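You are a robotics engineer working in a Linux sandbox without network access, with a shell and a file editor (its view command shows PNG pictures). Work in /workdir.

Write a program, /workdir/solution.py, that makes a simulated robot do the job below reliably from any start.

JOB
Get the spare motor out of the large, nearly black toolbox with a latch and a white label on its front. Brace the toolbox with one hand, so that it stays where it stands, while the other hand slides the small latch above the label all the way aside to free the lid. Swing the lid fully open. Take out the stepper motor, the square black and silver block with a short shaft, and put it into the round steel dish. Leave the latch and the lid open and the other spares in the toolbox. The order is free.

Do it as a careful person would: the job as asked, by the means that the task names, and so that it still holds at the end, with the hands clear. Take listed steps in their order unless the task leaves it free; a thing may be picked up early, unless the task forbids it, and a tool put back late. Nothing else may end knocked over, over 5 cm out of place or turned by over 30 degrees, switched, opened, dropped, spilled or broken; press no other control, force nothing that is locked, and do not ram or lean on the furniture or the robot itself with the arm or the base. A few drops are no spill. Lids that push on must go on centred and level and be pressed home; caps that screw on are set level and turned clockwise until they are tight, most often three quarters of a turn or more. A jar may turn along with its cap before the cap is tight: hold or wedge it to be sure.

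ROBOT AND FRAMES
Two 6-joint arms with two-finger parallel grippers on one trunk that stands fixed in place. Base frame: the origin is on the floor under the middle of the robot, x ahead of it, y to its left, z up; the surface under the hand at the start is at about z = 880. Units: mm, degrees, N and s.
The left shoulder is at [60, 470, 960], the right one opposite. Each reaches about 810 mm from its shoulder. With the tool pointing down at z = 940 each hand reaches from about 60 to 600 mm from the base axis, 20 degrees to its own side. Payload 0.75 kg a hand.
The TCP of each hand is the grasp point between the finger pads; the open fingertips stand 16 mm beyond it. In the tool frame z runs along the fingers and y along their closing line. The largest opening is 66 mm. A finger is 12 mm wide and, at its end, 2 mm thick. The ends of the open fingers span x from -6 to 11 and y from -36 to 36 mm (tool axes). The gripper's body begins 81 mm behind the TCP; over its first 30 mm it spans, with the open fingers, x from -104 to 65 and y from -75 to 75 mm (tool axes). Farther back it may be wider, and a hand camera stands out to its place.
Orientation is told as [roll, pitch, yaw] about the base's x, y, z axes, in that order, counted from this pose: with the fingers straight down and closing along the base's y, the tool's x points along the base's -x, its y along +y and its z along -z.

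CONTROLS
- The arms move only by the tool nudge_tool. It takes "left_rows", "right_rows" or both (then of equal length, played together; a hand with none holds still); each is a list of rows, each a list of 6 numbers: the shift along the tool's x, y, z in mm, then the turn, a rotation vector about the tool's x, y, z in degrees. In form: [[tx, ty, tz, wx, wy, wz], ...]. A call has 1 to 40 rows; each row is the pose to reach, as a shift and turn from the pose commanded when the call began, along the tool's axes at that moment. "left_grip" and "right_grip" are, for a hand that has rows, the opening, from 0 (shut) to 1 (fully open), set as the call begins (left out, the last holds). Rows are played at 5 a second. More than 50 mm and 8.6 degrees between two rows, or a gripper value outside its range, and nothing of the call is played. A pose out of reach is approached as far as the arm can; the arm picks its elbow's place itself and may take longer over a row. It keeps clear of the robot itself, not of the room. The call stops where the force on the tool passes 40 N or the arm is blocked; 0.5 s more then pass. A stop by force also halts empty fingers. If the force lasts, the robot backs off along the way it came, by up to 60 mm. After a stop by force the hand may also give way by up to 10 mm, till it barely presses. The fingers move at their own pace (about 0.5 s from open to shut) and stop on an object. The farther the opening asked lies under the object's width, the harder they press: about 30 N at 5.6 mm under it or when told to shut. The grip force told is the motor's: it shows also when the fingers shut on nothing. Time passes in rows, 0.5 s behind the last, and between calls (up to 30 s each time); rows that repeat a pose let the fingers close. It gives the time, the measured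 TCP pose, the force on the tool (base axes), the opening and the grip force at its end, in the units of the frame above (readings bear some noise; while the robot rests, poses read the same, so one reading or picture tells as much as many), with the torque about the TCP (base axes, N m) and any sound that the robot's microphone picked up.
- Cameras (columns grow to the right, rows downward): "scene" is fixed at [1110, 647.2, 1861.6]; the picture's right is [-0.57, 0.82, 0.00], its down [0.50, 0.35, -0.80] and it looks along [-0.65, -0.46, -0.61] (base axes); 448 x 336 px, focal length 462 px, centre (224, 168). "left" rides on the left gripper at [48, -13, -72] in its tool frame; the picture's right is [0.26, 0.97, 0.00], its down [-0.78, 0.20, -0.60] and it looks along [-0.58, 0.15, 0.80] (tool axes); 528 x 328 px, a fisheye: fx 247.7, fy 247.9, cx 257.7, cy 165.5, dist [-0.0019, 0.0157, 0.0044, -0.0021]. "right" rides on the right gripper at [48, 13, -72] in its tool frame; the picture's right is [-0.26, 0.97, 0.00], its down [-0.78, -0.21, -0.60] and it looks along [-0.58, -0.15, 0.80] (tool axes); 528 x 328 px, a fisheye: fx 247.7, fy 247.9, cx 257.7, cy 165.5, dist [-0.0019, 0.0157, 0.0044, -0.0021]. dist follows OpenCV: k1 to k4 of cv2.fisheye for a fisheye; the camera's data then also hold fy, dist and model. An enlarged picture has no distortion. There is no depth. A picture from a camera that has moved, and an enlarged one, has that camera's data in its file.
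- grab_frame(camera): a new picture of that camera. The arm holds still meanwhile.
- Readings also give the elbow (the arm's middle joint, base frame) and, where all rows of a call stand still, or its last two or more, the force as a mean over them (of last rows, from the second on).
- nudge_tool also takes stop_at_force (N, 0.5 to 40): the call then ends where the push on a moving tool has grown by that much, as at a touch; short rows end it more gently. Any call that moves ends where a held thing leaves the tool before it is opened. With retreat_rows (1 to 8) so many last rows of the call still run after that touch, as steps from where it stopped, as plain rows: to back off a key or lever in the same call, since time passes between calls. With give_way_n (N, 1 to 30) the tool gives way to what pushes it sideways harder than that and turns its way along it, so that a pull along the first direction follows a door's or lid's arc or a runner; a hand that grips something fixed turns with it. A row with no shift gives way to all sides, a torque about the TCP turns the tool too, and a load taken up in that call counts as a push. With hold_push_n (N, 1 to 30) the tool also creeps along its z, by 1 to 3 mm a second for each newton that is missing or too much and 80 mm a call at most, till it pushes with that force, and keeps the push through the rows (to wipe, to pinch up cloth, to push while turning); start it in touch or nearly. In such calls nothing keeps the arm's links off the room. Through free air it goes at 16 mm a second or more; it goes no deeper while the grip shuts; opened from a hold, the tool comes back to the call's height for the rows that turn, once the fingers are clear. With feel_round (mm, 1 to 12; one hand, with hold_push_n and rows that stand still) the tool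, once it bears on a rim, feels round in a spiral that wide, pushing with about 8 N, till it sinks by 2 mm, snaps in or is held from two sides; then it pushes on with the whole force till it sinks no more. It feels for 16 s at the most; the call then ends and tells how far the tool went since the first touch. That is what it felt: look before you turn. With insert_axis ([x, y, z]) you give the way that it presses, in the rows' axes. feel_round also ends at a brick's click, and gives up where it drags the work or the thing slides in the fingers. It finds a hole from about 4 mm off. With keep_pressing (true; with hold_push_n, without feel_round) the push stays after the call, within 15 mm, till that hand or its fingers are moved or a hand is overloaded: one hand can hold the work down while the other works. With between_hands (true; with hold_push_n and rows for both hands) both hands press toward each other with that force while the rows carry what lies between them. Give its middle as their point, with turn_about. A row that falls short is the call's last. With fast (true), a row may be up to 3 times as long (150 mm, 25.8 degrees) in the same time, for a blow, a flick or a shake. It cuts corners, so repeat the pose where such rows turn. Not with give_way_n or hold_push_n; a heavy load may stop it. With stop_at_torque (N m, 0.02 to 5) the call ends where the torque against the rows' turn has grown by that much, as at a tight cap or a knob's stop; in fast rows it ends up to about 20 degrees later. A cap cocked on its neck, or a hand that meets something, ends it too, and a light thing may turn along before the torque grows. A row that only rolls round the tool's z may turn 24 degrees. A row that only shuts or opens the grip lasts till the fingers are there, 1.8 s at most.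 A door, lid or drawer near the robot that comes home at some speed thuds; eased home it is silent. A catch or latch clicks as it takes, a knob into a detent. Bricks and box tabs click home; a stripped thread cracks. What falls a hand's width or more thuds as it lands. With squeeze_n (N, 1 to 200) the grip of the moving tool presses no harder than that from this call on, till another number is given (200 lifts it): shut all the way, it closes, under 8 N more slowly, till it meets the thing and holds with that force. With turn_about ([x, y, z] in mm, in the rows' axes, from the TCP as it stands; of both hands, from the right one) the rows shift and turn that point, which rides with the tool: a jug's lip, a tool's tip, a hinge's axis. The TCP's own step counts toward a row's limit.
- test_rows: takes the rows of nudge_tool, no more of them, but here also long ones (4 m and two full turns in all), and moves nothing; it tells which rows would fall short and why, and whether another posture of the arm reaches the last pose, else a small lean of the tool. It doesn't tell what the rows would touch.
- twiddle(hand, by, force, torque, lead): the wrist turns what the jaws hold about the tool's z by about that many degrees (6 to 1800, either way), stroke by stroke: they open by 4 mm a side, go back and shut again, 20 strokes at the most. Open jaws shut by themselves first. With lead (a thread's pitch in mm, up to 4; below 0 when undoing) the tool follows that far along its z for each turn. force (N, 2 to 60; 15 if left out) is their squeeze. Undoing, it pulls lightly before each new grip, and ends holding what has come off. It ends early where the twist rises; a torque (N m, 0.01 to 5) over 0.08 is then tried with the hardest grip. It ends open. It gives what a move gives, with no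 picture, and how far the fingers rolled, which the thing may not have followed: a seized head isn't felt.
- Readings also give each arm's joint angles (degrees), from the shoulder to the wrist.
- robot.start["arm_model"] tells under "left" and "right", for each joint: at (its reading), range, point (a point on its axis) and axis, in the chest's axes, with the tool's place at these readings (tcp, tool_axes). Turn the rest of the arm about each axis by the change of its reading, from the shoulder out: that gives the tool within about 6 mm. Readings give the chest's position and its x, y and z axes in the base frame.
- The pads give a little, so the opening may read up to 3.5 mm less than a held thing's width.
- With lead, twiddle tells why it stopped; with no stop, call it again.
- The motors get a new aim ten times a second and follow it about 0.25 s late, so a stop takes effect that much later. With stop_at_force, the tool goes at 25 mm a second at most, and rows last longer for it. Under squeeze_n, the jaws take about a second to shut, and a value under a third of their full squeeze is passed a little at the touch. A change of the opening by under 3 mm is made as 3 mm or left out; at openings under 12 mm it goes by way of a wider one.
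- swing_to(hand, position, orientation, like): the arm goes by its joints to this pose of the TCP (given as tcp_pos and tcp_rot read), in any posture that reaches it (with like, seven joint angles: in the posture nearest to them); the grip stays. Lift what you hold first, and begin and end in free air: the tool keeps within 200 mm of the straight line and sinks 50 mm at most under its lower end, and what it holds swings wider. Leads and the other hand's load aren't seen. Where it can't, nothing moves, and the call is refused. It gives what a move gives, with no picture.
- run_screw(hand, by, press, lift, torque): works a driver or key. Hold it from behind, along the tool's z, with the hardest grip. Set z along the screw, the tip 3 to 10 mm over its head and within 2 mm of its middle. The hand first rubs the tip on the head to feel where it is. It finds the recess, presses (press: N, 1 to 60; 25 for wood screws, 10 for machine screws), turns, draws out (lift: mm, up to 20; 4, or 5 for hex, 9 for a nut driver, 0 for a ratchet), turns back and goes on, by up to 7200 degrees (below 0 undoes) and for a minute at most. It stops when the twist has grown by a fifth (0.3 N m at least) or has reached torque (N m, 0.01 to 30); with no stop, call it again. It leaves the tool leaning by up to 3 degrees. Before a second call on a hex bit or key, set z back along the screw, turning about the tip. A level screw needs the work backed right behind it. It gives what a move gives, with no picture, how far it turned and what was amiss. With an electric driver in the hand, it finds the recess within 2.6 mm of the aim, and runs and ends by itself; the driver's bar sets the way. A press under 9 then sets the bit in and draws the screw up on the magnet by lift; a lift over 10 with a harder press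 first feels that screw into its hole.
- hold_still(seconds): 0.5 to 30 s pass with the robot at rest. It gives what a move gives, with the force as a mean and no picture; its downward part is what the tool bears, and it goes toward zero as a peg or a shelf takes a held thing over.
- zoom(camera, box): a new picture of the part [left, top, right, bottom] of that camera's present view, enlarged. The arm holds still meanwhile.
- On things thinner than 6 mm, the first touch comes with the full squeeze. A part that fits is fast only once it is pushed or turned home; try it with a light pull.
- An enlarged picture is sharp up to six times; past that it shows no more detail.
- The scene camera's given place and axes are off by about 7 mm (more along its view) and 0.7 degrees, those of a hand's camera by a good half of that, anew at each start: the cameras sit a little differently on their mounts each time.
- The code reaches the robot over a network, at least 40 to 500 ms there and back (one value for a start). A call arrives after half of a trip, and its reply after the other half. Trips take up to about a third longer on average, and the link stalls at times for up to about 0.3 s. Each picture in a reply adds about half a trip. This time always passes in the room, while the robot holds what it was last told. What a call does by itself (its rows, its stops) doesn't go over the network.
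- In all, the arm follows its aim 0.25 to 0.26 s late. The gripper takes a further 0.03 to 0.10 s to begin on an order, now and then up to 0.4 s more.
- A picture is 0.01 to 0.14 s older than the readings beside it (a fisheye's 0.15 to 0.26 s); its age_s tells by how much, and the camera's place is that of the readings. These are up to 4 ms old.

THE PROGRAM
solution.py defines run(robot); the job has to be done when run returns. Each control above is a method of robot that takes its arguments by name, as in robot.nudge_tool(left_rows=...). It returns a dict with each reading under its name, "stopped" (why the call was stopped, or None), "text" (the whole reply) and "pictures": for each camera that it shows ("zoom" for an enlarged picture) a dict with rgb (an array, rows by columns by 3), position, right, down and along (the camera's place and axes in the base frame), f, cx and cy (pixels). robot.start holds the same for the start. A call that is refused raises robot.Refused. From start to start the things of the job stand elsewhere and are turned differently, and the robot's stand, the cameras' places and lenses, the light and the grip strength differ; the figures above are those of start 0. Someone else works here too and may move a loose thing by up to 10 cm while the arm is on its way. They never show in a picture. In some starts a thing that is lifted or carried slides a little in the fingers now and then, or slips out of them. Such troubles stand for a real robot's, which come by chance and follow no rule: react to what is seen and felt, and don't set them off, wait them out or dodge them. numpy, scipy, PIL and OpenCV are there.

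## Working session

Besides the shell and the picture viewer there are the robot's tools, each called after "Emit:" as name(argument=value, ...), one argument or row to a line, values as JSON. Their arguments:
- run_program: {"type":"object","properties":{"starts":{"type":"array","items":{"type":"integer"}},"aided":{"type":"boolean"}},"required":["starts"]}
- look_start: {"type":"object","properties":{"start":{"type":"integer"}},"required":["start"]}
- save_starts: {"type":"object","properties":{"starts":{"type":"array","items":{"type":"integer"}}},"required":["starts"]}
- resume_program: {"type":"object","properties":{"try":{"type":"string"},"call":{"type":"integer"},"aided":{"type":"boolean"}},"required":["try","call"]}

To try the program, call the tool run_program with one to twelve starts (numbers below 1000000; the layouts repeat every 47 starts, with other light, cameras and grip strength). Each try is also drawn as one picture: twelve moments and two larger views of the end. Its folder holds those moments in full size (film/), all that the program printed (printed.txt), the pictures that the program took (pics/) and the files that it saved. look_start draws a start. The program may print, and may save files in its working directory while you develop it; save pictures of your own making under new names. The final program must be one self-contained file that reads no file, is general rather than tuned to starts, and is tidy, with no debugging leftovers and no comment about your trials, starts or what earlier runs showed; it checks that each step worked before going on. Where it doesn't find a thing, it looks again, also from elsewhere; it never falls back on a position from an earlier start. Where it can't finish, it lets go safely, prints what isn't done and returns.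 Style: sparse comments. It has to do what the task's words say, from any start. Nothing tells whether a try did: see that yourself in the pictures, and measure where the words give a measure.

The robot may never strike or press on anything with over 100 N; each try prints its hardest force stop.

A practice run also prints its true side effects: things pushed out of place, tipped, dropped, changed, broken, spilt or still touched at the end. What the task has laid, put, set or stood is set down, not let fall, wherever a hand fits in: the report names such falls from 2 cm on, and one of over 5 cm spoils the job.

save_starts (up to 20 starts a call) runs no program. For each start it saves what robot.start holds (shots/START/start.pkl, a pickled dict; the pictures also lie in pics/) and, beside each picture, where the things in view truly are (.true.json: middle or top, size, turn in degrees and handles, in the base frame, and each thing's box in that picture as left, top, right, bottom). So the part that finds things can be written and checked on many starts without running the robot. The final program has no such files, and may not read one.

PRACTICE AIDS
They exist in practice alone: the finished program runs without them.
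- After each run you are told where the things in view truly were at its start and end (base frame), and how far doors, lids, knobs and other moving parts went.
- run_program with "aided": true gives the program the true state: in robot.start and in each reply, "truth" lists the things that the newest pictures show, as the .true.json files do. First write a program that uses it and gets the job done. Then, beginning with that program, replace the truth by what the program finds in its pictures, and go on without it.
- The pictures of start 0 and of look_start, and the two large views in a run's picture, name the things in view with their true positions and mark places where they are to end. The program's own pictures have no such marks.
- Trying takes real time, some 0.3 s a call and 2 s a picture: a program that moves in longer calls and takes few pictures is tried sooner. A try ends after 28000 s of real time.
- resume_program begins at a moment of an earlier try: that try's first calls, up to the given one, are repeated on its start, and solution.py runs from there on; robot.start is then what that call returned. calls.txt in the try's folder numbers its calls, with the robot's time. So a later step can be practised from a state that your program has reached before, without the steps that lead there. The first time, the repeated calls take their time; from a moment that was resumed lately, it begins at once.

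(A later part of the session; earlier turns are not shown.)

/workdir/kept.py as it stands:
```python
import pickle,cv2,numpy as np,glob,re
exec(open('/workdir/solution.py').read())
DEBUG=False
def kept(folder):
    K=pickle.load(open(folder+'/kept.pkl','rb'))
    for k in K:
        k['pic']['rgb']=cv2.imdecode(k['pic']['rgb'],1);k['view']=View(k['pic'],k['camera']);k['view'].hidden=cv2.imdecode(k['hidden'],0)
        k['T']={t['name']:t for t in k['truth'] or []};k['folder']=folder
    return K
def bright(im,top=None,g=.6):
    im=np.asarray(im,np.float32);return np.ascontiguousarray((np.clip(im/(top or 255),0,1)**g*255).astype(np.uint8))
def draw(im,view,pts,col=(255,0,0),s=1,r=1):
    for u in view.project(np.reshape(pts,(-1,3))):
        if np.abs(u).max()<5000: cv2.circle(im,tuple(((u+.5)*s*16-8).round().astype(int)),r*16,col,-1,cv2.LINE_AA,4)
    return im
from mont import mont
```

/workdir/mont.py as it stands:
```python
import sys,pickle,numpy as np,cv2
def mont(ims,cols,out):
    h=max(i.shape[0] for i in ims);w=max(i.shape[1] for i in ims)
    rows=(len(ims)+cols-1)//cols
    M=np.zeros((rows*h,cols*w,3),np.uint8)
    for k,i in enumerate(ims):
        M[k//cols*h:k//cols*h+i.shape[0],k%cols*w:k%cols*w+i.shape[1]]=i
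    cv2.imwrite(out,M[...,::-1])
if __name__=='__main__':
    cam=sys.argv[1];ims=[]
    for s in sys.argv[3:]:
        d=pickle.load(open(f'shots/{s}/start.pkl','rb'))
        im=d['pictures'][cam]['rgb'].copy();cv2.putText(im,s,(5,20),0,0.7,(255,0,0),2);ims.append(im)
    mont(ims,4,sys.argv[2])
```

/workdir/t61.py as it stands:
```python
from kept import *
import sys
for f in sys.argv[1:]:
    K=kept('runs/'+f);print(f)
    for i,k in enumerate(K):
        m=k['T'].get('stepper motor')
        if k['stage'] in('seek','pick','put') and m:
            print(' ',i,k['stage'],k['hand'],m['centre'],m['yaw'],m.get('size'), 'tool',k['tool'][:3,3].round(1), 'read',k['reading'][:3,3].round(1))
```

Emit:
run_program(
  starts=[494,495,496,497,498,499,500,501,502,503,504,505],
  aided=true,
)

```text
start 494: the program ran to its end; ended at 262 s after 161 calls; force stops 0; side effects: none; picture: runs/047_start494/film.png
truly, at the start (base frame, mm): spares case middle [409.0, -138.0, 924.0], turned -136.0 degrees; spares case latch middle [360.0, -87.0, 965.0], slid to 0.0 (shut 0.0, open 26.0); spares case lid middle [410.0, -140.0, 977.0], turned to -0.0 degrees (shut 0.0, open 96.0); steel parts dish middle [404.0, 358.0, 901.0], turned -14.0 degrees; glass wash jar middle [590.0, 570.0, 925.0], turned -90.0 degrees; frame corner middle [601.0, 335.0, 889.0], turned -90.0 degrees
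truly, at the end (base frame, mm): spares case middle [408.0, -139.0, 924.0], turned -136.0 degrees; spares case latch middle [340.0, -106.0, 965.0], slid to 26.0 (shut 0.0, open 26.0); spares case lid middle [467.0, -201.0, 1034.0], turned to 96.0 degrees (shut 0.0, open 96.0); stepper motor middle [402.0, 362.0, 923.0], turned 161.0 degrees; steel parts dish middle [404.0, 358.0, 901.0], turned -14.0 degrees; frame corner screw middle [570.0, 357.0, 902.0], turned to -0.0 degrees (shut 0.0, open 1440.0); glass wash jar middle [590.0, 570.0, 925.0], turned -90.0 degrees; frame corner middle [601.0, 335.0, 889.0], turned -90.0 degrees
truly, parts that move: spares case latch slides from 0 (shut) to 26 (open) mm: 0 at the start, 0 to 26 on the way, 26 at the end; spares case lid turns from 0 (shut) to 96 (open) degrees: -0 at the start, -0 to 96 on the way, 96 at the end; frame corner screw turns from 0 (shut) to 1440 (open) degrees: -0 at the start, -0 to -0 on the way, -0 at the end; printer door turns from 0 (shut) to 100 (open) degrees: 57.1 at the start, 57.1 to 57.1 on the way, 57.1 at the end; side camera turns from -40 (shut) to 40 (open) degrees: -0 at the start, -0 to -0 on the way, -0 at the end; printer menu dial turns from 0 (shut) to 240 (open) degrees: 0 at the start, 0 to 0 on the way, 0 at the end; filament dryer dial turns from 0 (shut) to 180 (open) degrees: 0 at the start, 0 to 0 on the way, 0 at the end; top bench drawer unit drawer slides from 0 (shut) to 455 (open) mm: 0 at the start, 0 to 0 on the way, 0 at the end
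Done: the toolbox is open and the motor is in the dish.

start 495: the program ran to its end; ended at 1110 s after 415 calls; force stops 1, the hardest at 40 N; side effects: spare motor was dropped, not set down; stepper motor was let fall 6 cm into its place; picture: runs/047_start495/film.png
truly, at the start (base frame, mm): spares case middle [441.0, -85.0, 924.0], turned 10.0 degrees; spares case latch middle [453.0, -155.0, 965.0], slid to 0.0 (shut 0.0, open 26.0); spares case lid middle [440.0, -82.0, 977.0], turned to -0.0 degrees (shut 0.0, open 96.0); steel parts dish middle [340.0, 123.0, 901.0], turned -9.0 degrees; glass wash jar middle [540.0, 570.0, 925.0], turned -90.0 degrees; frame corner middle [551.0, 247.0, 889.0], turned -90.0 degrees
truly, at the end (base frame, mm): spares case middle [441.0, -80.0, 924.0], turned 10.0 degrees; spares case latch middle [479.0, -145.0, 965.0], slid to 26.0 (shut 0.0, open 26.0); spares case lid middle [426.0, 4.0, 1034.0], turned to 95.4 degrees (shut 0.0, open 96.0); stepper motor middle [375.0, -60.0, 901.0], turned -13.0 degrees; steel parts dish middle [340.0, 123.0, 901.0], turned -9.0 degrees; glass wash jar middle [540.0, 570.0, 925.0], turned -90.0 degrees; frame corner middle [551.0, 247.0, 889.0], turned -90.0 degrees
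truly, parts that move: spares case latch slides from 0 (shut) to 26 (open) mm: 0 at the start, 0 to 26 on the way, 26 at the end; spares case lid turns from 0 (shut) to 96 (open) degrees: -0 at the start, -0 to 95.7 on the way, 95.4 at the end; frame corner screw turns from 0 (shut) to 1440 (open) degrees: -0 at the start, -0 to -0 on the way, -0 at the end; printer door turns from 0 (shut) to 100 (open) degrees: 57.1 at the start, 57.1 to 57.1 on the way, 57.1 at the end; printer menu dial turns from 0 (shut) to 240 (open) degrees: 0 at the start, 0 to 0 on the way, 0 at the end; side camera turns from -40 (shut) to 40 (open) degrees: -0 at the start, -0 to -0 on the way, -0 at the end; filament dryer dial turns from 0 (shut) to 180 (open) degrees: 0 at the start, 0 to 0 on the way, 0 at the end
Setback: stopped in row 6 (right hand): the held thing left |Setback: the motor is not where it was|Setback: the motor is not in the fingers|Setback: the motor is not where it was|Setback: did not find the motor|Setback: did not find the motor|Setback: did not find the motor|Setback: did not find the motor|Setback: did not find the motor|Setback: the motor is not where it was|Not done: the motor is not in the dish

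start 496: the program ran to its end; ended at 263 s after 164 calls; force stops 0; side effects: none; picture: runs/047_start496/film.png
truly, at the start (base frame, mm): spares case middle [553.0, -124.0, 924.0], turned -43.0 degrees; spares case latch middle [505.0, -176.0, 965.0], slid to 0.0 (shut 0.0, open 26.0); spares case lid middle [554.0, -122.0, 977.0], turned to -0.0 degrees (shut 0.0, open 96.0); steel parts dish middle [354.0, 262.0, 901.0], turned -8.0 degrees; glass wash jar middle [540.0, 520.0, 925.0], turned -90.0 degrees; frame corner screw middle [520.0, 326.0, 902.0], turned to -0.0 degrees (shut 0.0, open 1440.0); frame corner middle [551.0, 304.0, 889.0], turned -90.0 degrees; wire brush middle [540.0, 740.0, 900.0], turned -87.0 degrees
truly, at the end (base frame, mm): spares case middle [553.0, -119.0, 924.0], turned -44.0 degrees; spares case latch middle [522.0, -188.0, 965.0], slid to 26.0 (shut 0.0, open 26.0); spares case lid middle [612.0, -57.0, 1034.0], turned to 96.0 degrees (shut 0.0, open 96.0); stepper motor middle [359.0, 257.0, 923.0], turned -104.0 degrees; steel parts dish middle [354.0, 262.0, 901.0], turned -8.0 degrees; glass wash jar middle [540.0, 520.0, 925.0], turned -90.0 degrees; frame corner middle [551.0, 304.0, 889.0], turned -90.0 degrees; wire brush middle [540.0, 740.0, 900.0], turned -87.0 degrees; empty spool middle [655.0, 585.0, 903.0], turned -82.0 degrees
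truly, parts that move: spares case latch slides from 0 (shut) to 26 (open) mm: 0 at the start, 0 to 26 on the way, 26 at the end; spares case lid turns from 0 (shut) to 96 (open) degrees: -0 at the start, -0 to 96 on the way, 96 at the end; frame corner screw turns from 0 (shut) to 1440 (open) degrees: -0 at the start, -0 to -0 on the way, -0 at the end; printer door turns from 0 (shut) to 100 (open) degrees: 57.1 at the start, 57.1 to 57.1 on the way, 57.1 at the end; printer menu dial turns from 0 (shut) to 240 (open) degrees: 0 at the start, 0 to 0 on the way, 0 at the end; side camera turns from -40 (shut) to 40 (open) degrees: -0 at the start, -0 to -0 on the way, -0 at the end; filament dryer dial turns from 0 (shut) to 180 (open) degrees: 0 at the start, 0 to 0 on the way, 0 at the end
Done: the toolbox is open and the motor is in the dish.

start 497: the program ran to its end; ended at 201 s after 130 calls; force stops 0; side effects: none; picture: runs/047_start497/film.png
truly, at the start (base frame, mm): spares case middle [424.0, 26.0, 924.0], turned -156.0 degrees; spares case latch middle [395.0, 91.0, 965.0], slid to 0.0 (shut 0.0, open 26.0); spares case lid middle [425.0, 24.0, 977.0], turned to -0.0 degrees (shut 0.0, open 96.0); steel parts dish middle [378.0, 300.0, 901.0], turned -147.0 degrees; frame corner middle [551.0, 359.0, 889.0], turned -90.0 degrees
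truly, at the end (base frame, mm): spares case middle [425.0, 26.0, 924.0], turned -157.0 degrees; spares case latch middle [373.0, 81.0, 965.0], slid to 26.0 (shut 0.0, open 26.0); spares case lid middle [459.0, -53.0, 1034.0], turned to 96.0 degrees (shut 0.0, open 96.0); stepper motor middle [374.0, 301.0, 923.0], turned -119.0 degrees; steel parts dish middle [378.0, 300.0, 901.0], turned -147.0 degrees; glass wash jar middle [540.0, 570.0, 925.0], turned -90.0 degrees; frame corner middle [551.0, 359.0, 889.0], turned -90.0 degrees; wire brush middle [540.0, 790.0, 900.0], turned -87.0 degrees
truly, parts that move: spares case latch slides from 0 (shut) to 26 (open) mm: 0 at the start, 0 to 26 on the way, 26 at the end; spares case lid turns from 0 (shut) to 96 (open) degrees: -0 at the start, -0 to 96 on the way, 96 at the end; frame corner screw turns from 0 (shut) to 1440 (open) degrees: -0 at the start, -0 to -0 on the way, -0 at the end; filament dryer dial turns from 0 (shut) to 180 (open) degrees: 0 at the start, 0 to 0 on the way, 0 at the end; side camera turns from -40 (shut) to 40 (open) degrees: -0 at the start, -0 to -0 on the way, -0 at the end; printer door turns from 0 (shut) to 100 (open) degrees: 57.1 at the start, 57.1 to 57.1 on the way, 57.1 at the end
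Done: the toolbox is open and the motor is in the dish.

start 498: the program ran to its end; ended at 262 s after 149 calls; force stops 0; side effects: none; picture: runs/047_start498/film.png
truly, at the start (base frame, mm): spares case middle [409.0, -148.0, 924.0], turned -71.0 degrees; spares case latch middle [341.0, -171.0, 965.0], slid to 0.0 (shut 0.0, open 26.0); spares case lid middle [411.0, -148.0, 977.0], turned to -0.0 degrees (shut 0.0, open 96.0); steel parts dish middle [305.0, 270.0, 901.0], turned 53.0 degrees; frame corner middle [479.0, 400.0, 889.0], turned -90.0 degrees; glass wash jar middle [540.0, 570.0, 925.0], turned -90.0 degrees
truly, at the end (base frame, mm): spares case middle [411.0, -146.0, 924.0], turned -72.0 degrees; spares case latch middle [351.0, -192.0, 965.0], slid to 26.0 (shut 0.0, open 26.0); spares case lid middle [493.0, -119.0, 1034.0], turned to 96.0 degrees (shut 0.0, open 96.0); stepper motor middle [308.0, 278.0, 923.0], turned -124.0 degrees; steel parts dish middle [305.0, 270.0, 901.0], turned 53.0 degrees; frame corner middle [479.0, 400.0, 889.0], turned -90.0 degrees; glass wash jar middle [540.0, 570.0, 925.0], turned -90.0 degrees
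truly, parts that move: spares case latch slides from 0 (shut) to 26 (open) mm: 0 at the start, 0 to 26 on the way, 26 at the end; spares case lid turns from 0 (shut) to 96 (open) degrees: -0 at the start, -0 to 96 on the way, 96 at the end; frame corner screw turns from 0 (shut) to 1440 (open) degrees: 0 at the start, 0 to 0 on the way, 0 at the end; printer door turns from 0 (shut) to 100 (open) degrees: 57.1 at the start, 57.1 to 57.1 on the way, 57.1 at the end; left belt tension knob turns from 0 (shut) to 180 (open) degrees: 180 at the start, 180 to 180 on the way, 180 at the end; side camera turns from -40 (shut) to 40 (open) degrees: -0 at the start, -0 to -0 on the way, -0 at the end
Done: the toolbox is open and the motor is in the dish.

start 499: the program ran to its end; ended at 362 s after 187 calls; force stops 0; side effects: none; picture: runs/047_start499/film.png
truly, at the start (base frame, mm): spares case middle [433.0, -102.0, 924.0], turned -58.0 degrees; spares case latch middle [373.0, -140.0, 965.0], slid to 0.0 (shut 0.0, open 26.0); spares case lid middle [435.0, -101.0, 977.0], turned to -0.0 degrees (shut 0.0, open 96.0); steel parts dish middle [372.0, 242.0, 901.0], turned 93.0 degrees; frame corner middle [466.0, 400.0, 889.0], turned -90.0 degrees; glass wash jar middle [540.0, 570.0, 925.0], turned -90.0 degrees
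truly, at the end (base frame, mm): spares case middle [437.0, -99.0, 924.0], turned -59.0 degrees; spares case latch middle [390.0, -157.0, 965.0], slid to 26.0 (shut 0.0, open 26.0); spares case lid middle [511.0, -54.0, 1034.0], turned to 96.0 degrees (shut 0.0, open 96.0); stepper motor middle [378.0, 236.0, 923.0], turned 118.0 degrees; steel parts dish middle [372.0, 242.0, 901.0], turned 93.0 degrees; frame corner screw middle [435.0, 422.0, 902.0], turned to 0.0 degrees (shut 0.0, open 1440.0); frame corner middle [466.0, 400.0, 889.0], turned -90.0 degrees; glass wash jar middle [540.0, 570.0, 925.0], turned -90.0 degrees
truly, parts that move: spares case latch slides from 0 (shut) to 26 (open) mm: 0 at the start, 0 to 26 on the way, 26 at the end; spares case lid turns from 0 (shut) to 96 (open) degrees: -0 at the start, -0 to 96 on the way, 96 at the end; frame corner screw turns from 0 (shut) to 1440 (open) degrees: 0 at the start, 0 to 0 on the way, 0 at the end; printer door turns from 0 (shut) to 100 (open) degrees: 57.1 at the start, 57.1 to 57.1 on the way, 57.1 at the end; filament dryer dial turns from 0 (shut) to 180 (open) degrees: 0 at the start, 0 to 0 on the way, 0 at the end
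Setback: the motor is not in the fingers|Done: the toolbox is open and the motor is in the dish.

start 500: the program ran to its end; ended at 251 s after 136 calls; force stops 0; side effects: none; picture: runs/047_start500/film.png
truly, at the start (base frame, mm): spares case middle [369.0, -143.0, 924.0], turned -95.0 degrees; spares case latch middle [299.0, -137.0, 965.0], slid to 0.0 (shut 0.0, open 26.0); spares case lid middle [372.0, -143.0, 977.0], turned to -0.0 degrees (shut 0.0, open 96.0); steel parts dish middle [434.0, 95.0, 901.0], turned 31.0 degrees; glass wash jar middle [590.0, 520.0, 925.0], turned -90.0 degrees
truly, at the end (base frame, mm): spares case middle [370.0, -147.0, 924.0], turned -93.0 degrees; spares case latch middle [298.0, -169.0, 965.0], slid to 26.0 (shut 0.0, open 26.0); spares case lid middle [456.0, -152.0, 1034.0], turned to 96.0 degrees (shut 0.0, open 96.0); stepper motor middle [436.0, 94.0, 923.0], turned -144.0 degrees; steel parts dish middle [434.0, 95.0, 901.0], turned 31.0 degrees; glass wash jar middle [590.0, 520.0, 925.0], turned -90.0 degrees; frame corner screw middle [570.0, 245.0, 902.0], turned to 0.0 degrees (shut 0.0, open 1440.0); small blower housing middle [351.0, -115.0, 888.0], turned -101.0 degrees
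truly, parts that move: spares case latch slides from 0 (shut) to 26 (open) mm: 0 at the start, 0 to 26 on the way, 26 at the end; spares case lid turns from 0 (shut) to 96 (open) degrees: -0 at the start, -0 to 96 on the way, 96 at the end; frame corner screw turns from 0 (shut) to 1440 (open) degrees: 0 at the start, 0 to 0 on the way, 0 at the end
Done: the toolbox is open and the motor is in the dish.

start 501: the program ran to its end; ended at 339 s after 195 calls; force stops 0; side effects: none; picture: runs/047_start501/film.png
truly, at the start (base frame, mm): spares case middle [509.0, -139.0, 924.0], turned -34.0 degrees; spares case latch middle [469.0, -198.0, 965.0], slid to 0.0 (shut 0.0, open 26.0); spares case lid middle [510.0, -137.0, 977.0], turned to -0.0 degrees (shut 0.0, open 96.0); steel parts dish middle [343.0, 151.0, 901.0], turned -91.0 degrees; frame corner screw middle [481.0, 322.0, 902.0], turned to -0.0 degrees (shut 0.0, open 1440.0); frame corner middle [512.0, 300.0, 889.0], turned -90.0 degrees; glass wash jar middle [590.0, 470.0, 925.0], turned -90.0 degrees; wire brush middle [590.0, 690.0, 900.0], turned -87.0 degrees
truly, at the end (base frame, mm): spares case middle [510.0, -134.0, 924.0], turned -35.0 degrees; spares case latch middle [491.0, -207.0, 965.0], slid to 26.0 (shut 0.0, open 26.0); spares case lid middle [558.0, -63.0, 1034.0], turned to 96.0 degrees (shut 0.0, open 96.0); stepper motor middle [337.0, 151.0, 923.0], turned 83.0 degrees; steel parts dish middle [343.0, 151.0, 901.0], turned -91.0 degrees; frame corner screw middle [481.0, 322.0, 902.0], turned to -0.0 degrees (shut 0.0, open 1440.0); frame corner middle [512.0, 300.0, 889.0], turned -90.0 degrees; glass wash jar middle [590.0, 470.0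, 925.0], turned -90.0 degrees; wire brush middle [590.0, 690.0, 900.0], turned -87.0 degrees
truly, parts that move: spares case latch slides from 0 (shut) to 26 (open) mm: 0 at the start, 0 to 26 on the way, 26 at the end; spares case lid turns from 0 (shut) to 96 (open) degrees: -0 at the start, -0 to 96 on the way, 96 at the end; frame corner screw turns from 0 (shut) to 1440 (open) degrees: -0 at the start, -0 to -0 on the way, -0 at the end; printer door turns from 0 (shut) to 100 (open) degrees: 57.1 at the start, 57.1 to 57.1 on the way, 57.1 at the end; printer menu dial turns from 0 (shut) to 240 (open) degrees: 0 at the start, 0 to 0 on the way, 0 at the end
Setback: the motor is not in the fingers|Done: the toolbox is open and the motor is in the dish.

start 502: the program ran to its end; ended at 278 s after 170 calls; force stops 1, the hardest at 40 N; side effects: none; picture: runs/047_start502/film.png
truly, at the start (base frame, mm): spares case middle [492.0, -154.0, 924.0], turned -28.0 degrees; spares case latch middle [459.0, -217.0, 965.0], slid to 0.0 (shut 0.0, open 26.0); spares case lid middle [493.0, -152.0, 977.0], turned to -0.0 degrees (shut 0.0, open 96.0); steel parts dish middle [361.0, 178.0, 901.0], turned 15.0 degrees; glass wash jar middle [540.0, 570.0, 925.0], turned -90.0 degrees; frame corner screw middle [520.0, 325.0, 902.0], turned to -0.0 degrees (shut 0.0, open 1440.0); frame corner middle [551.0, 303.0, 889.0], turned -90.0 degrees
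truly, at the end (base frame, mm): spares case middle [494.0, -151.0, 924.0], turned -26.0 degrees; spares case latch middle [485.0, -226.0, 965.0], slid to 26.0 (shut 0.0, open 26.0); spares case lid middle [532.0, -74.0, 1034.0], turned to 96.0 degrees (shut 0.0, open 96.0); stepper motor middle [366.0, 182.0, 923.0], turned 44.0 degrees; steel parts dish middle [361.0, 178.0, 901.0], turned 15.0 degrees; glass wash jar middle [540.0, 570.0, 925.0], turned -90.0 degrees; frame corner middle [551.0, 303.0, 889.0], turned -90.0 degrees
truly, parts that move: spares case latch slides from 0 (shut) to 26 (open) mm: 0 at the start, 0 to 26 on the way, 26 at the end; spares case lid turns from 0 (shut) to 96 (open) degrees: -0 at the start, -0 to 96 on the way, 96 at the end; frame corner screw turns from 0 (shut) to 1440 (open) degrees: -0 at the start, -0 to -0 on the way, -0 at the end; printer door turns from 0 (shut) to 100 (open) degrees: 57.1 at the start, 57.1 to 57.1 on the way, 57.1 at the end; printer menu dial turns from 0 (shut) to 240 (open) degrees: 0 at the start, 0 to 0 on the way, 0 at the end; side camera turns from -40 (shut) to 40 (open) degrees: -0 at the start, -0 to -0 on the way, -0 at the end; left belt tension knob turns from 0 (shut) to 180 (open) degrees: 180 at the start, 180 to 180 on the way, 180 at the end
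Done: the toolbox is open and the motor is in the dish.

start 503: the program ran to its end; ended at 244 s after 122 calls; force stops 0; side effects: none; picture: runs/047_start503/film.png
truly, at the start (base frame, mm): spares case middle [512.0, -172.0, 924.0], turned -53.0 degrees; spares case latch middle [455.0, -215.0, 965.0], slid to 0.0 (shut 0.0, open 26.0); spares case lid middle [514.0, -171.0, 977.0], turned to -0.0 degrees (shut 0.0, open 96.0); steel parts dish middle [305.0, 126.0, 901.0], turned 59.0 degrees; glass wash jar middle [540.0, 520.0, 925.0], turned -90.0 degrees; frame corner screw middle [520.0, 314.0, 902.0], turned to -0.0 degrees (shut 0.0, open 1440.0); frame corner middle [551.0, 292.0, 889.0], turned -90.0 degrees; wire brush middle [540.0, 740.0, 900.0], turned -87.0 degrees
truly, at the end (base frame, mm): spares case middle [513.0, -170.0, 924.0], turned -53.0 degrees; spares case latch middle [472.0, -234.0, 965.0], slid to 26.0 (shut 0.0, open 26.0); spares case lid middle [581.0, -119.0, 1034.0], turned to 95.2 degrees (shut 0.0, open 96.0); stepper motor middle [310.0, 127.0, 923.0], turned -120.0 degrees; steel parts dish middle [305.0, 126.0, 901.0], turned 59.0 degrees; glass wash jar middle [540.0, 520.0, 925.0], turned -90.0 degrees; frame corner middle [551.0, 292.0, 889.0], turned -90.0 degrees; wire brush middle [540.0, 740.0, 900.0], turned -87.0 degrees
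truly, parts that move: spares case latch slides from 0 (shut) to 26 (open) mm: 0 at the start, 0 to 26 on the way, 26 at the end; spares case lid turns from 0 (shut) to 96 (open) degrees: -0 at the start, -0 to 95.2 on the way, 95.2 at the end; frame corner screw turns from 0 (shut) to 1440 (open) degrees: -0 at the start, -0 to -0 on the way, -0 at the end; printer door turns from 0 (shut) to 100 (open) degrees: 57.1 at the start, 57.1 to 57.1 on the way, 57.1 at the end; printer menu dial turns from 0 (shut) to 240 (open) degrees: 0 at the start, 0 to 0 on the way, 0 at the end; printer start key slides from 0 (shut) to 2 (open) mm: -0 at the start, -0 to -0 on the way, -0 at the end
Done: the toolbox is open and the motor is in the dish.

start 504: the program ran to its end; ended at 310 s after 161 calls; force stops 0; side effects: none; picture: runs/047_start504/film.png
truly, at the start (base frame, mm): spares case middle [510.0, -55.0, 924.0], turned -121.0 degrees; spares case latch middle [449.0, -19.0, 965.0], slid to 0.0 (shut 0.0, open 26.0); spares case lid middle [512.0, -56.0, 977.0], turned to -0.0 degrees (shut 0.0, open 96.0); steel parts dish middle [453.0, 342.0, 901.0], turned 154.0 degrees; glass wash jar middle [540.0, 520.0, 925.0], turned -90.0 degrees; wire brush middle [540.0, 740.0, 900.0], turned -87.0 degrees; frame corner middle [647.0, 350.0, 889.0], turned -90.0 degrees
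truly, at the end (base frame, mm): spares case middle [512.0, -57.0, 924.0], turned -120.0 degrees; spares case latch middle [438.0, -44.0, 965.0], slid to 26.0 (shut 0.0, open 26.0); spares case lid middle [586.0, -100.0, 1034.0], turned to 96.0 degrees (shut 0.0, open 96.0); stepper motor middle [450.0, 346.0, 923.0], turned 163.0 degrees; steel parts dish middle [453.0, 342.0, 901.0], turned 154.0 degrees; glass wash jar middle [540.0, 520.0, 925.0], turned -90.0 degrees; frame corner screw middle [616.0, 372.0, 902.0], turned to -0.0 degrees (shut 0.0, open 1440.0); wire brush middle [540.0, 740.0, 900.0], turned -87.0 degrees; frame corner middle [647.0, 350.0, 889.0], turned -90.0 degrees
truly, parts that move: spares case latch slides from 0 (shut) to 26 (open) mm: 0 at the start, 0 to 26 on the way, 26 at the end; spares case lid turns from 0 (shut) to 96 (open) degrees: -0 at the start, -0 to 96 on the way, 96 at the end; frame corner screw turns from 0 (shut) to 1440 (open) degrees: -0 at the start, -0 to -0 on the way, -0 at the end; side camera turns from -40 (shut) to 40 (open) degrees: -0 at the start, -0 to -0 on the way, -0 at the end; printer door turns from 0 (shut) to 100 (open) degrees: 57.1 at the start, 57.1 to 57.1 on the way, 57.1 at the end; filament dryer dial turns from 0 (shut) to 180 (open) degrees: 0 at the start, 0 to 0 on the way, 0 at the end; filament dryer lid turns from 0 (shut) to 105 (open) degrees: -0 at the start, -0 to -0 on the way, -0 at the end
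Done: the toolbox is open and the motor is in the dish.

start 505: the program ran to its end; ended at 333 s after 191 calls; force stops 0; side effects: none; picture: runs/047_start505/film.png
truly, at the start (base frame, mm): spares case middle [412.0, -11.0, 924.0], turned -69.0 degrees; spares case latch middle [346.0, -37.0, 965.0], slid to 0.0 (shut 0.0, open 26.0); spares case lid middle [414.0, -10.0, 977.0], turned to -0.0 degrees (shut 0.0, open 96.0); steel parts dish middle [356.0, 235.0, 901.0], turned 31.0 degrees; frame corner middle [555.0, 400.0, 889.0], turned -90.0 degrees; glass wash jar middle [590.0, 570.0, 925.0], turned -90.0 degrees
truly, at the end (base frame, mm): spares case middle [413.0, -12.0, 924.0], turned -69.0 degrees; spares case latch middle [357.0, -62.0, 965.0], slid to 26.0 (shut 0.0, open 26.0); spares case lid middle [493.0, 19.0, 1034.0], turned to 96.0 degrees (shut 0.0, open 96.0); stepper motor middle [358.0, 236.0, 923.0], turned -115.0 degrees; steel parts dish middle [356.0, 235.0, 901.0], turned 32.0 degrees; frame corner middle [555.0, 400.0, 889.0], turned -90.0 degrees; glass wash jar middle [590.0, 570.0, 925.0], turned -90.0 degrees
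truly, parts that move: spares case latch slides from 0 (shut) to 26 (open) mm: 0 at the start, 0 to 26 on the way, 26 at the end; spares case lid turns from 0 (shut) to 96 (open) degrees: -0 at the start, -0 to 96 on the way, 96 at the end; frame corner screw turns from 0 (shut) to 1440 (open) degrees: -0 at the start, -0 to -0 on the way, -0 at the end
Setback: stopped in row 9 (left hand): the held thing left t|Setback: stopped in row 6 (left hand): the held thing left t|Done: the toolbox is open and the motor is in the dish.
```

```bash
cd /workdir; ls -la runs/047_start495 | head; grep -v "   latch \|  sight\|  dish\|   bear\|anchor\|  label" runs/047_start495/out.txt | sed -n '/== seek/,$p' | cut -c1-150 | head -130; python t61.py 047_start495 | head -40
```

```text
total 67480
drwxr-xr-x   4 agent agent     4096 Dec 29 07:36 .
drwxr-xr-x 185 agent agent     4096 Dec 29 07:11 ..
-rw-r--r--   1 agent agent     8312 Jan  1  1970 calls.txt
drwxr-xr-x   2 agent agent     4096 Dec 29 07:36 film
-rw-r--r--   1 agent agent  1488252 Jan  1  1970 film.png
-rw-r--r--   1 agent agent 67361281 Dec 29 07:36 kept.pkl
-rw-r--r--   1 agent agent    77433 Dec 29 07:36 log.pkl
-rw-r--r--   1 agent agent    14430 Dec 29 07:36 out.txt
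drwxr-xr-x   2 agent agent    16384 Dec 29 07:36 pics
== seek
plan to get a view 2.3
  outline 0.71
  motor 0.98 0 [-84.7 -20.3  44.2] 6
  body 0.75 [-83.5 -21.5  39. ]
plan to take the motor 10.4
== pick
pick right 22.0 (11, 90, 180) 6.9
  outline 0.64
  motor 0.98 0 [-84.9 -21.7  40.6] 7
  shift [ 1.3  0.5 -1.6] -1.0
  motor 0.98 1 [-83.2 -21.1  38.5] 6
  shift [-0.3 -0.4  0.5] 0.3
  motor 0.96 1 [-82.1 -21.9  38.1] 6
  shift [-1.5  0.2  0.9] 0.2
  at grasp [-1.2 -0.4 -0. ]
  width 4.3
REPLY right stopped in row 6 (right hand): the held thing left the tool; the commanded pose is now the measured one None 0.0 [-3.7 -4.  -4.8]
Setback: stopped in row 6 (right hand): the held thing left the tool; the commanded pose is now the measured one
== survey
SURVEY box [431. -74.] 10 dish [322. 125.] lid 96.0
== seek
plan to get a view 2.3
  outline 0.77
  motor 0.35 0 [-23.3  38.3  12.9] -27
plan to get a view 1.8
  outline 0.8
  motor 0.47 0 [-16.8  11.5  50.3] 0
plan to get a view 1.3
  motor 0.49 90 [-64.  -63.9  20.6] 1
plan to get a view 1.1
  motor 0.41 90 [130.6 -80.7  18. ] 0
plan to get a view 1.9
  motor 0.58 0 [-61.1  17.2  39.2] -23
plan to get a view 1.1
  motor 0.62 0 [-101.9  160.    46.9] -28
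plan to take the motor 15.5
== pick
pick left 15.0 (-79, 80, 180) 20.0
  motor 0.25 0 [-94.  118.8  36. ] -10
Setback: the motor is not where it was
== survey
SURVEY box [431. -74.] 10 dish [322. 124.] lid 96.0
== seek
plan to get a view 2.3
  outline 0.82
  motor 0.58 0 [-60.4  24.6  17.2] -22
plan to get a view 2.5
  outline 0.74
  motor 0.49 0 [-16.4  36.9  27.4] 0
plan to get a view 1.4
  motor 0.45 90 [-101.9  -39.    21. ] 0
plan to get a view 1.5
  motor 0.41 90 [130.2 -80.6  17.9] 0
plan to get a view 2.2
  motor 0.61 0 [-61.3  18.3  38.8] -24
plan to take the motor 7.0
== pick
pick right 22.0 (113, 60, 180) 8.8
  outline 0.71
  motor 0.48 0 [-62.8  18.   43.3] -23
  shift [ 1.5  0.5 -4.3] -0.5
  motor 0.82 0 [-61.3  18.4  36.9] -24
  shift [ 0.1 -0.2  2.1] 0.6
  motor 0.73 0 [-61.2  17.9  38.7] -24
  shift [-0.1  0.3  0.3] 0.1
  at grasp [ 0.2 -1.6 -3.1]
  width 0.0
Setback: the motor is not in the fingers
== survey
SURVEY box [433. -84.] 11 dish [318. 125.] lid 96.0
== seek
plan to get a view 3.2
  outline 0.86
  motor 0.32 0 [-23.6  38.   12.2] -28
plan to get a view 2.2
  outline 0.74
  motor 0.43 0 [-16.6  36.9  23. ] 0
plan to get a view 2.4
  motor 0.41 90 [-83.4 105.8  18.6] -1
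plan to get a view 1.7
  motor 0.41 90 [152.7 -48.9  18.1] 0
plan to get a view 2.2
  motor 0.37 0 [ 73.7 112.1  40.4] 3
plan to get a view 1.5
  motor 0.45 0 [-244.8  153.4   36.3] -12
plan to get a view 1.6
  motor 0.5 90 [-130.9   78.5   18.2] 1
plan to get a view 1.9
  motor 0.61 90 [-100.   -58.    20.9] 0
plan to take the motor 16.5
== pick
pick right 58.0 (-79, 80, 0) 3.2
  outline 0.64
  motor 0.28 90 [-49.9 -44.6  21.1] -4
  motor 0.01 90 [-108.3  -24.4   20.8] -10
Setback: the motor is not where it was
== survey
SURVEY box [433. -83.] 11 dish [320. 126.] lid 96.0
== seek
plan to get a view 3.1
  outline 0.7
  motor 0.34 0 [-25.3  32.2  21.7] -24
plan to get a view 2.4
  outline 0.77
  motor 0.46 0 [-15.5  38.5  25.2] 0
plan to get a view 2.2
  motor 0.41 90 [-90.7 -57.9  21.1] 0
plan to get a view 2.0
  motor 0.41 90 [158.9  77.2  18.6] -1
plan to get a view 2.4
  motor 0.38 0 [-98.3 102.2  35.1] 2
plan to get a view 2.2
  motor 0.43 90 [-145.1   69.6   17.9] 0
plan to get a view 1.8
  motor 0.32 0 [-141.1  -39.8   35.3] -11
plan to get a view 1.9
  motor 0.29 90 [ 76.7 -79.6  18.7] -27
Setback: did not find the motor
== survey
SURVEY box [433. -84.] 11 dish [321. 134.] lid 96.0
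== seek
plan to get a view 3.1
  outline 0.63
  motor 0.37 0 [-28.5  23.6  31.2] -29
plan to get a view 4.0
  outline 0.75
  motor 0.48 0 [-15.   15.7  38. ] 0
plan to get a view 2.2
  motor 0.39 90 [-97.3  58.3  20.7] 2
047_start495
  23 seek right [363.0, -117.0, 912.0] 17.0 [35.0, 35.0, 58.0] tool [ 352.7 -106.  1107.1] read [ 352.7 -106.  1107.1]
  24 seek right [363.0, -117.0, 912.0] 17.0 [35.0, 35.0, 58.0] tool [ 348.  -100.  1107.5] read [ 352.8 -106.  1107. ]
  25 pick right [363.0, -117.0, 912.0] 17.0 [35.0, 35.0, 58.0] tool [ 356.2 -113.8 1061.2] read [ 361.2 -119.1 1060.6]
  26 pick right [363.0, -117.0, 912.0] 17.0 [35.0, 35.0, 58.0] tool [ 359.2 -114.9 1059.9] read [ 361.3 -119.1 1060.6]
  27 pick right [363.0, -117.0, 912.0] 17.0 [35.0, 35.0, 58.0] tool [ 343.7 -113.7 1004.1] read [ 345.  -117.6 1006.3]
  28 pick right [363.0, -117.0, 912.0] 17.0 [35.0, 35.0, 58.0] tool [ 350.1 -112.5  968.5] read [ 352.1 -115.4  970.2]
  35 seek right [375.0, -60.0, 900.0] -13.0 [35.0, 35.0, 58.0] tool [ 348.9 -103.6 1109.1] read [ 348.9 -103.6 1109.1]
  36 seek right [375.0, -60.0, 900.0] -13.0 [35.0, 35.0, 58.0] tool [ 342.4  -98.4 1108. ] read [ 348.9 -103.5 1109. ]
  37 seek right [375.0, -60.0, 900.0] -13.0 [35.0, 35.0, 58.0] tool [ 458.4  -85.8 1111.7] read [ 465.   -91.2 1113.1]
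  38 seek right [375.0, -60.0, 900.0] -13.0 [35.0, 35.0, 58.0] tool [ 458.   -84.8 1108.4] read [ 465.1  -91.1 1113.2]
  39 seek right [375.0, -60.0, 900.0] -13.0 [35.0, 35.0, 58.0] tool [ 293.5 -142.9 1109.3] read [ 300.4 -149.  1112.7]
  40 seek right [375.0, -60.0, 900.0] -13.0 [35.0, 35.0, 58.0] tool [ 452.4 -118.2 1090.2] read [ 459.4 -124.2 1094.5]
  41 seek right [375.0, -60.0, 900.0] -13.0 [35.0, 35.0, 58.0] tool [ 439.9  -99.2 1094.2] read [ 446.9 -105.3 1098.7]
  42 seek right [375.0, -60.0, 900.0] -13.0 [35.0, 35.0, 58.0] tool [ 248.  -104.2 1095.1] read [ 255.1 -109.9 1098.9]
  50 seek right [375.0, -60.0, 900.0] -13.0 [35.0, 35.0, 58.0] tool [ 349.4 -101.7 1109.7] read [ 349.4 -101.7 1109.7]
  51 seek right [375.0, -60.0, 900.0] -13.0 [35.0, 35.0, 58.0] tool [ 344.9 -101.7 1105.8] read [ 349.4 -101.7 1109.6]
  52 seek right [375.0, -60.0, 900.0] -13.0 [35.0, 35.0, 58.0] tool [ 456.5  -88.2 1114.7] read [ 461.1  -89.1 1118.9]
  53 seek right [375.0, -60.0, 900.0] -13.0 [35.0, 35.0, 58.0] tool [ 454.1  -82.8 1113.9] read [ 461.2  -89.1 1118.9]
  54 seek right [375.0, -60.0, 900.0] -13.0 [35.0, 35.0, 58.0] tool [ 293.6 -141.8 1107.7] read [ 300.7 -148.1 1111.6]
  55 seek right [375.0, -60.0, 900.0] -13.0 [35.0, 35.0, 58.0] tool [ 454.2 -117.5 1090.7] read [ 461.3 -123.5 1095.2]
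  56 seek right [375.0, -60.0, 900.0] -13.0 [35.0, 35.0, 58.0] tool [ 439.1 -100.3 1093.4] read [ 446.2 -106.3 1098.2]
  57 pick right [375.0, -60.0, 900.0] -13.0 [35.0, 35.0, 58.0] tool [ 398.3 -136.9 1060.1] read [ 405.5 -142.5 1064.3]
  58 pick right [375.0, -60.0, 900.0] -13.0 [35.0, 35.0, 58.0] tool [ 395.3 -137.1 1061.8] read [ 405.6 -142.4 1064.3]
  59 pick right [375.0, -60.0, 900.0] -13.0 [35.0, 35.0, 58.0] tool [ 386.7 -117.3  998.5] read [ 396.3 -121.8 1005.7]
  60 pick right [375.0, -60.0, 900.0] -13.0 [35.0, 35.0, 58.0] tool [376.5 -88.1 960.5] read [386.1 -91.8 966. ]
  67 seek right [375.0, -60.0, 901.0] -13.0 [35.0, 35.0, 58.0] tool [ 350.2 -114.7 1103.3] read [ 350.2 -114.7 1103.3]
  68 seek right [375.0, -60.0, 901.0] -13.0 [35.0, 35.0, 58.0] tool [ 346.6 -122.3 1100.9] read [ 350.2 -114.7 1103.1]
  69 seek right [375.0, -60.0, 901.0] -13.0 [35.0, 35.0, 58.0] tool [ 460.1  -96.4 1111.1] read [ 464.   -90.2 1113.8]
  70 seek right [375.0, -60.0, 901.0] -13.0 [35.0, 35.0, 58.0] tool [ 459.3  -93.6 1108.8] read [ 463.9  -90.2 1113.8]
  71 seek right [375.0, -60.0, 901.0] -13.0 [35.0, 35.0, 58.0] tool [ 344.5 -186.9 1094. ] read [ 348.3 -182.  1097.4]
  72 seek right [375.0, -60.0, 901.0] -13.0 [35.0, 35.0, 58.0] tool [ 464.9 -127.3 1091.4] read [ 469.3 -123.6 1095.9]
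  76 seek right [375.0, -60.0, 901.0] -13.0 [35.0, 35.0, 58.0] tool [ 370.9 -207.5 1088.2] read [ 374.5 -202.8 1091.3]
  77 pick right [375.0, -60.0, 901.0] -13.0 [35.0, 35.0, 58.0] tool [ 334.6 -118.3 1063.1] read [ 339.2 -112.9 1067.5]
  78 pick right [375.0, -60.0, 901.0] -13.0 [35.0, 35.0, 58.0] tool [ 336.9 -121.7 1070.8] read [ 339.2 -112.9 1067.6]
  79 pick right [375.0, -60.0, 901.0] -13.0 [35.0, 35.0, 58.0] tool [ 348.  -132.  1006.8] read [ 350.8 -122.2 1003.5]
  86 seek right [375.0, -60.0, 901.0] -13.0 [35.0, 35.0, 58.0] tool [ 341.5 -138.  1116. ] read [ 341.5 -138.  1116. ]
  87 seek right [375.0, -60.0, 901.0] -13.0 [35.0, 35.0, 58.0] tool [ 341.8 -157.  1116.4] read [ 341.5 -138.  1116. ]
  88 seek right [375.0, -60.0, 901.0] -13.0 [35.0, 35.0, 58.0] tool [ 460.8  -96.5 1107.2] read [ 461.2  -78.9 1107. ]
  89 seek right [375.0, -60.0, 901.0] -13.0 [35.0, 35.0, 58.0] tool [ 458.6  -82.2 1101.2] read [ 461.2  -78.9 1106.9]
```

```bash
cd /workdir && python - <<'E'
from kept import *
K=kept('runs/047_start495');ims=[]
for i in (24,36,51,41,59,60):
    k=K[i];im=bright(k['view'].rgb,g=.55);s=min(600/im.shape[1],450/im.shape[0]);im=cv2.resize(im,None,fx=s,fy=s,interpolation=cv2.INTER_AREA)
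    cv2.putText(im,str(i),(3,14),0,.5,(255,255,0),1);ims.append(im)
mont(ims,3,'v/a.png')
for t in K[36]['truth']: print(t)
E
grep -n "left the tool" -B3 runs/047_start495/calls.txt | head
```

```text
{'name': 'spares case', 'centre': [441.0, -80.0, 924.0], 'size': [230.0, 134.0, 88.0], 'yaw': 10.0, 'tilt': 0, 'foot_top_z': [880.0, 968.0]}
{'name': 'spares case latch', 'centre': [479.0, -145.0, 965.0], 'handles': [[480.0, -150.0, 965.0]], 'moves': 'slides', 'axis': [0.98, 0.18, 0.0], 'now': 26.0, 'shut_open': [0.0, 26.0]}
{'name': 'spares case lid', 'centre': [426.0, 4.0, 1034.0], 'handles': [[366.0, -3.0, 1104.0]], 'moves': 'turns', 'axis': [-0.98, -0.18, 0.0], 'pivot': [428.0, -11.0, 968.0], 'now': 95.4, 'shut_open': [0.0, 96.0]}
{'name': 'stepper motor', 'centre': [375.0, -60.0, 900.0], 'size': [35.0, 35.0, 58.0], 'yaw': -13.0, 'tilt': 90, 'foot_top_z': [883.0, 918.0]}
{'name': 'steel parts dish', 'centre': [340.0, 123.0, 901.0], 'size': [150.0, 146.0, 42.0], 'yaw': -9.0, 'tilt': 0, 'foot_top_z': [880.0, 922.0]}
{'name': 'belt idler', 'centre': [346.0, -44.0, 887.0], 'size': [18.0, 18.0, 8.0], 'yaw': 72.0, 'tilt': 0, 'foot_top_z': [883.0, 891.0]}
{'name': 'small blower housing', 'centre': [414.0, -107.0, 888.0], 'size': [31.0, 31.0, 10.0], 'yaw': 2.0, 'tilt': 0, 'foot_top_z': [883.0, 893.0]}
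{'name': 'belt idler', 'centre': [419.0, -57.0, 887.0], 'size': [18.0, 18.0, 8.0], 'yaw': -10.0, 'tilt': 0, 'foot_top_z': [883.0, 891.0]}
{'name': 'belt idler', 'centre': [406.0, -36.0, 887.0], 'size': [18.0, 18.0, 8.0], 'yaw': 96.0, 'tilt': 0, 'foot_top_z': [883.0, 891.0]}
{'name': 'glass wash jar', 'centre': [540.0, 570.0, 925.0], 'size': [78.0, 78.0, 90.0], 'yaw': -90.0, 'tilt': 0, 'foot_top_z': [880.0, 970.0]}
{'name': 'frame corner', 'centre': [551.0, 247.0, 889.0], 'size': [120.0, 78.0, 19.0], 'yaw': -90.0, 'tilt': 0, 'foot_top_z': [880.0, 899.0]}
```

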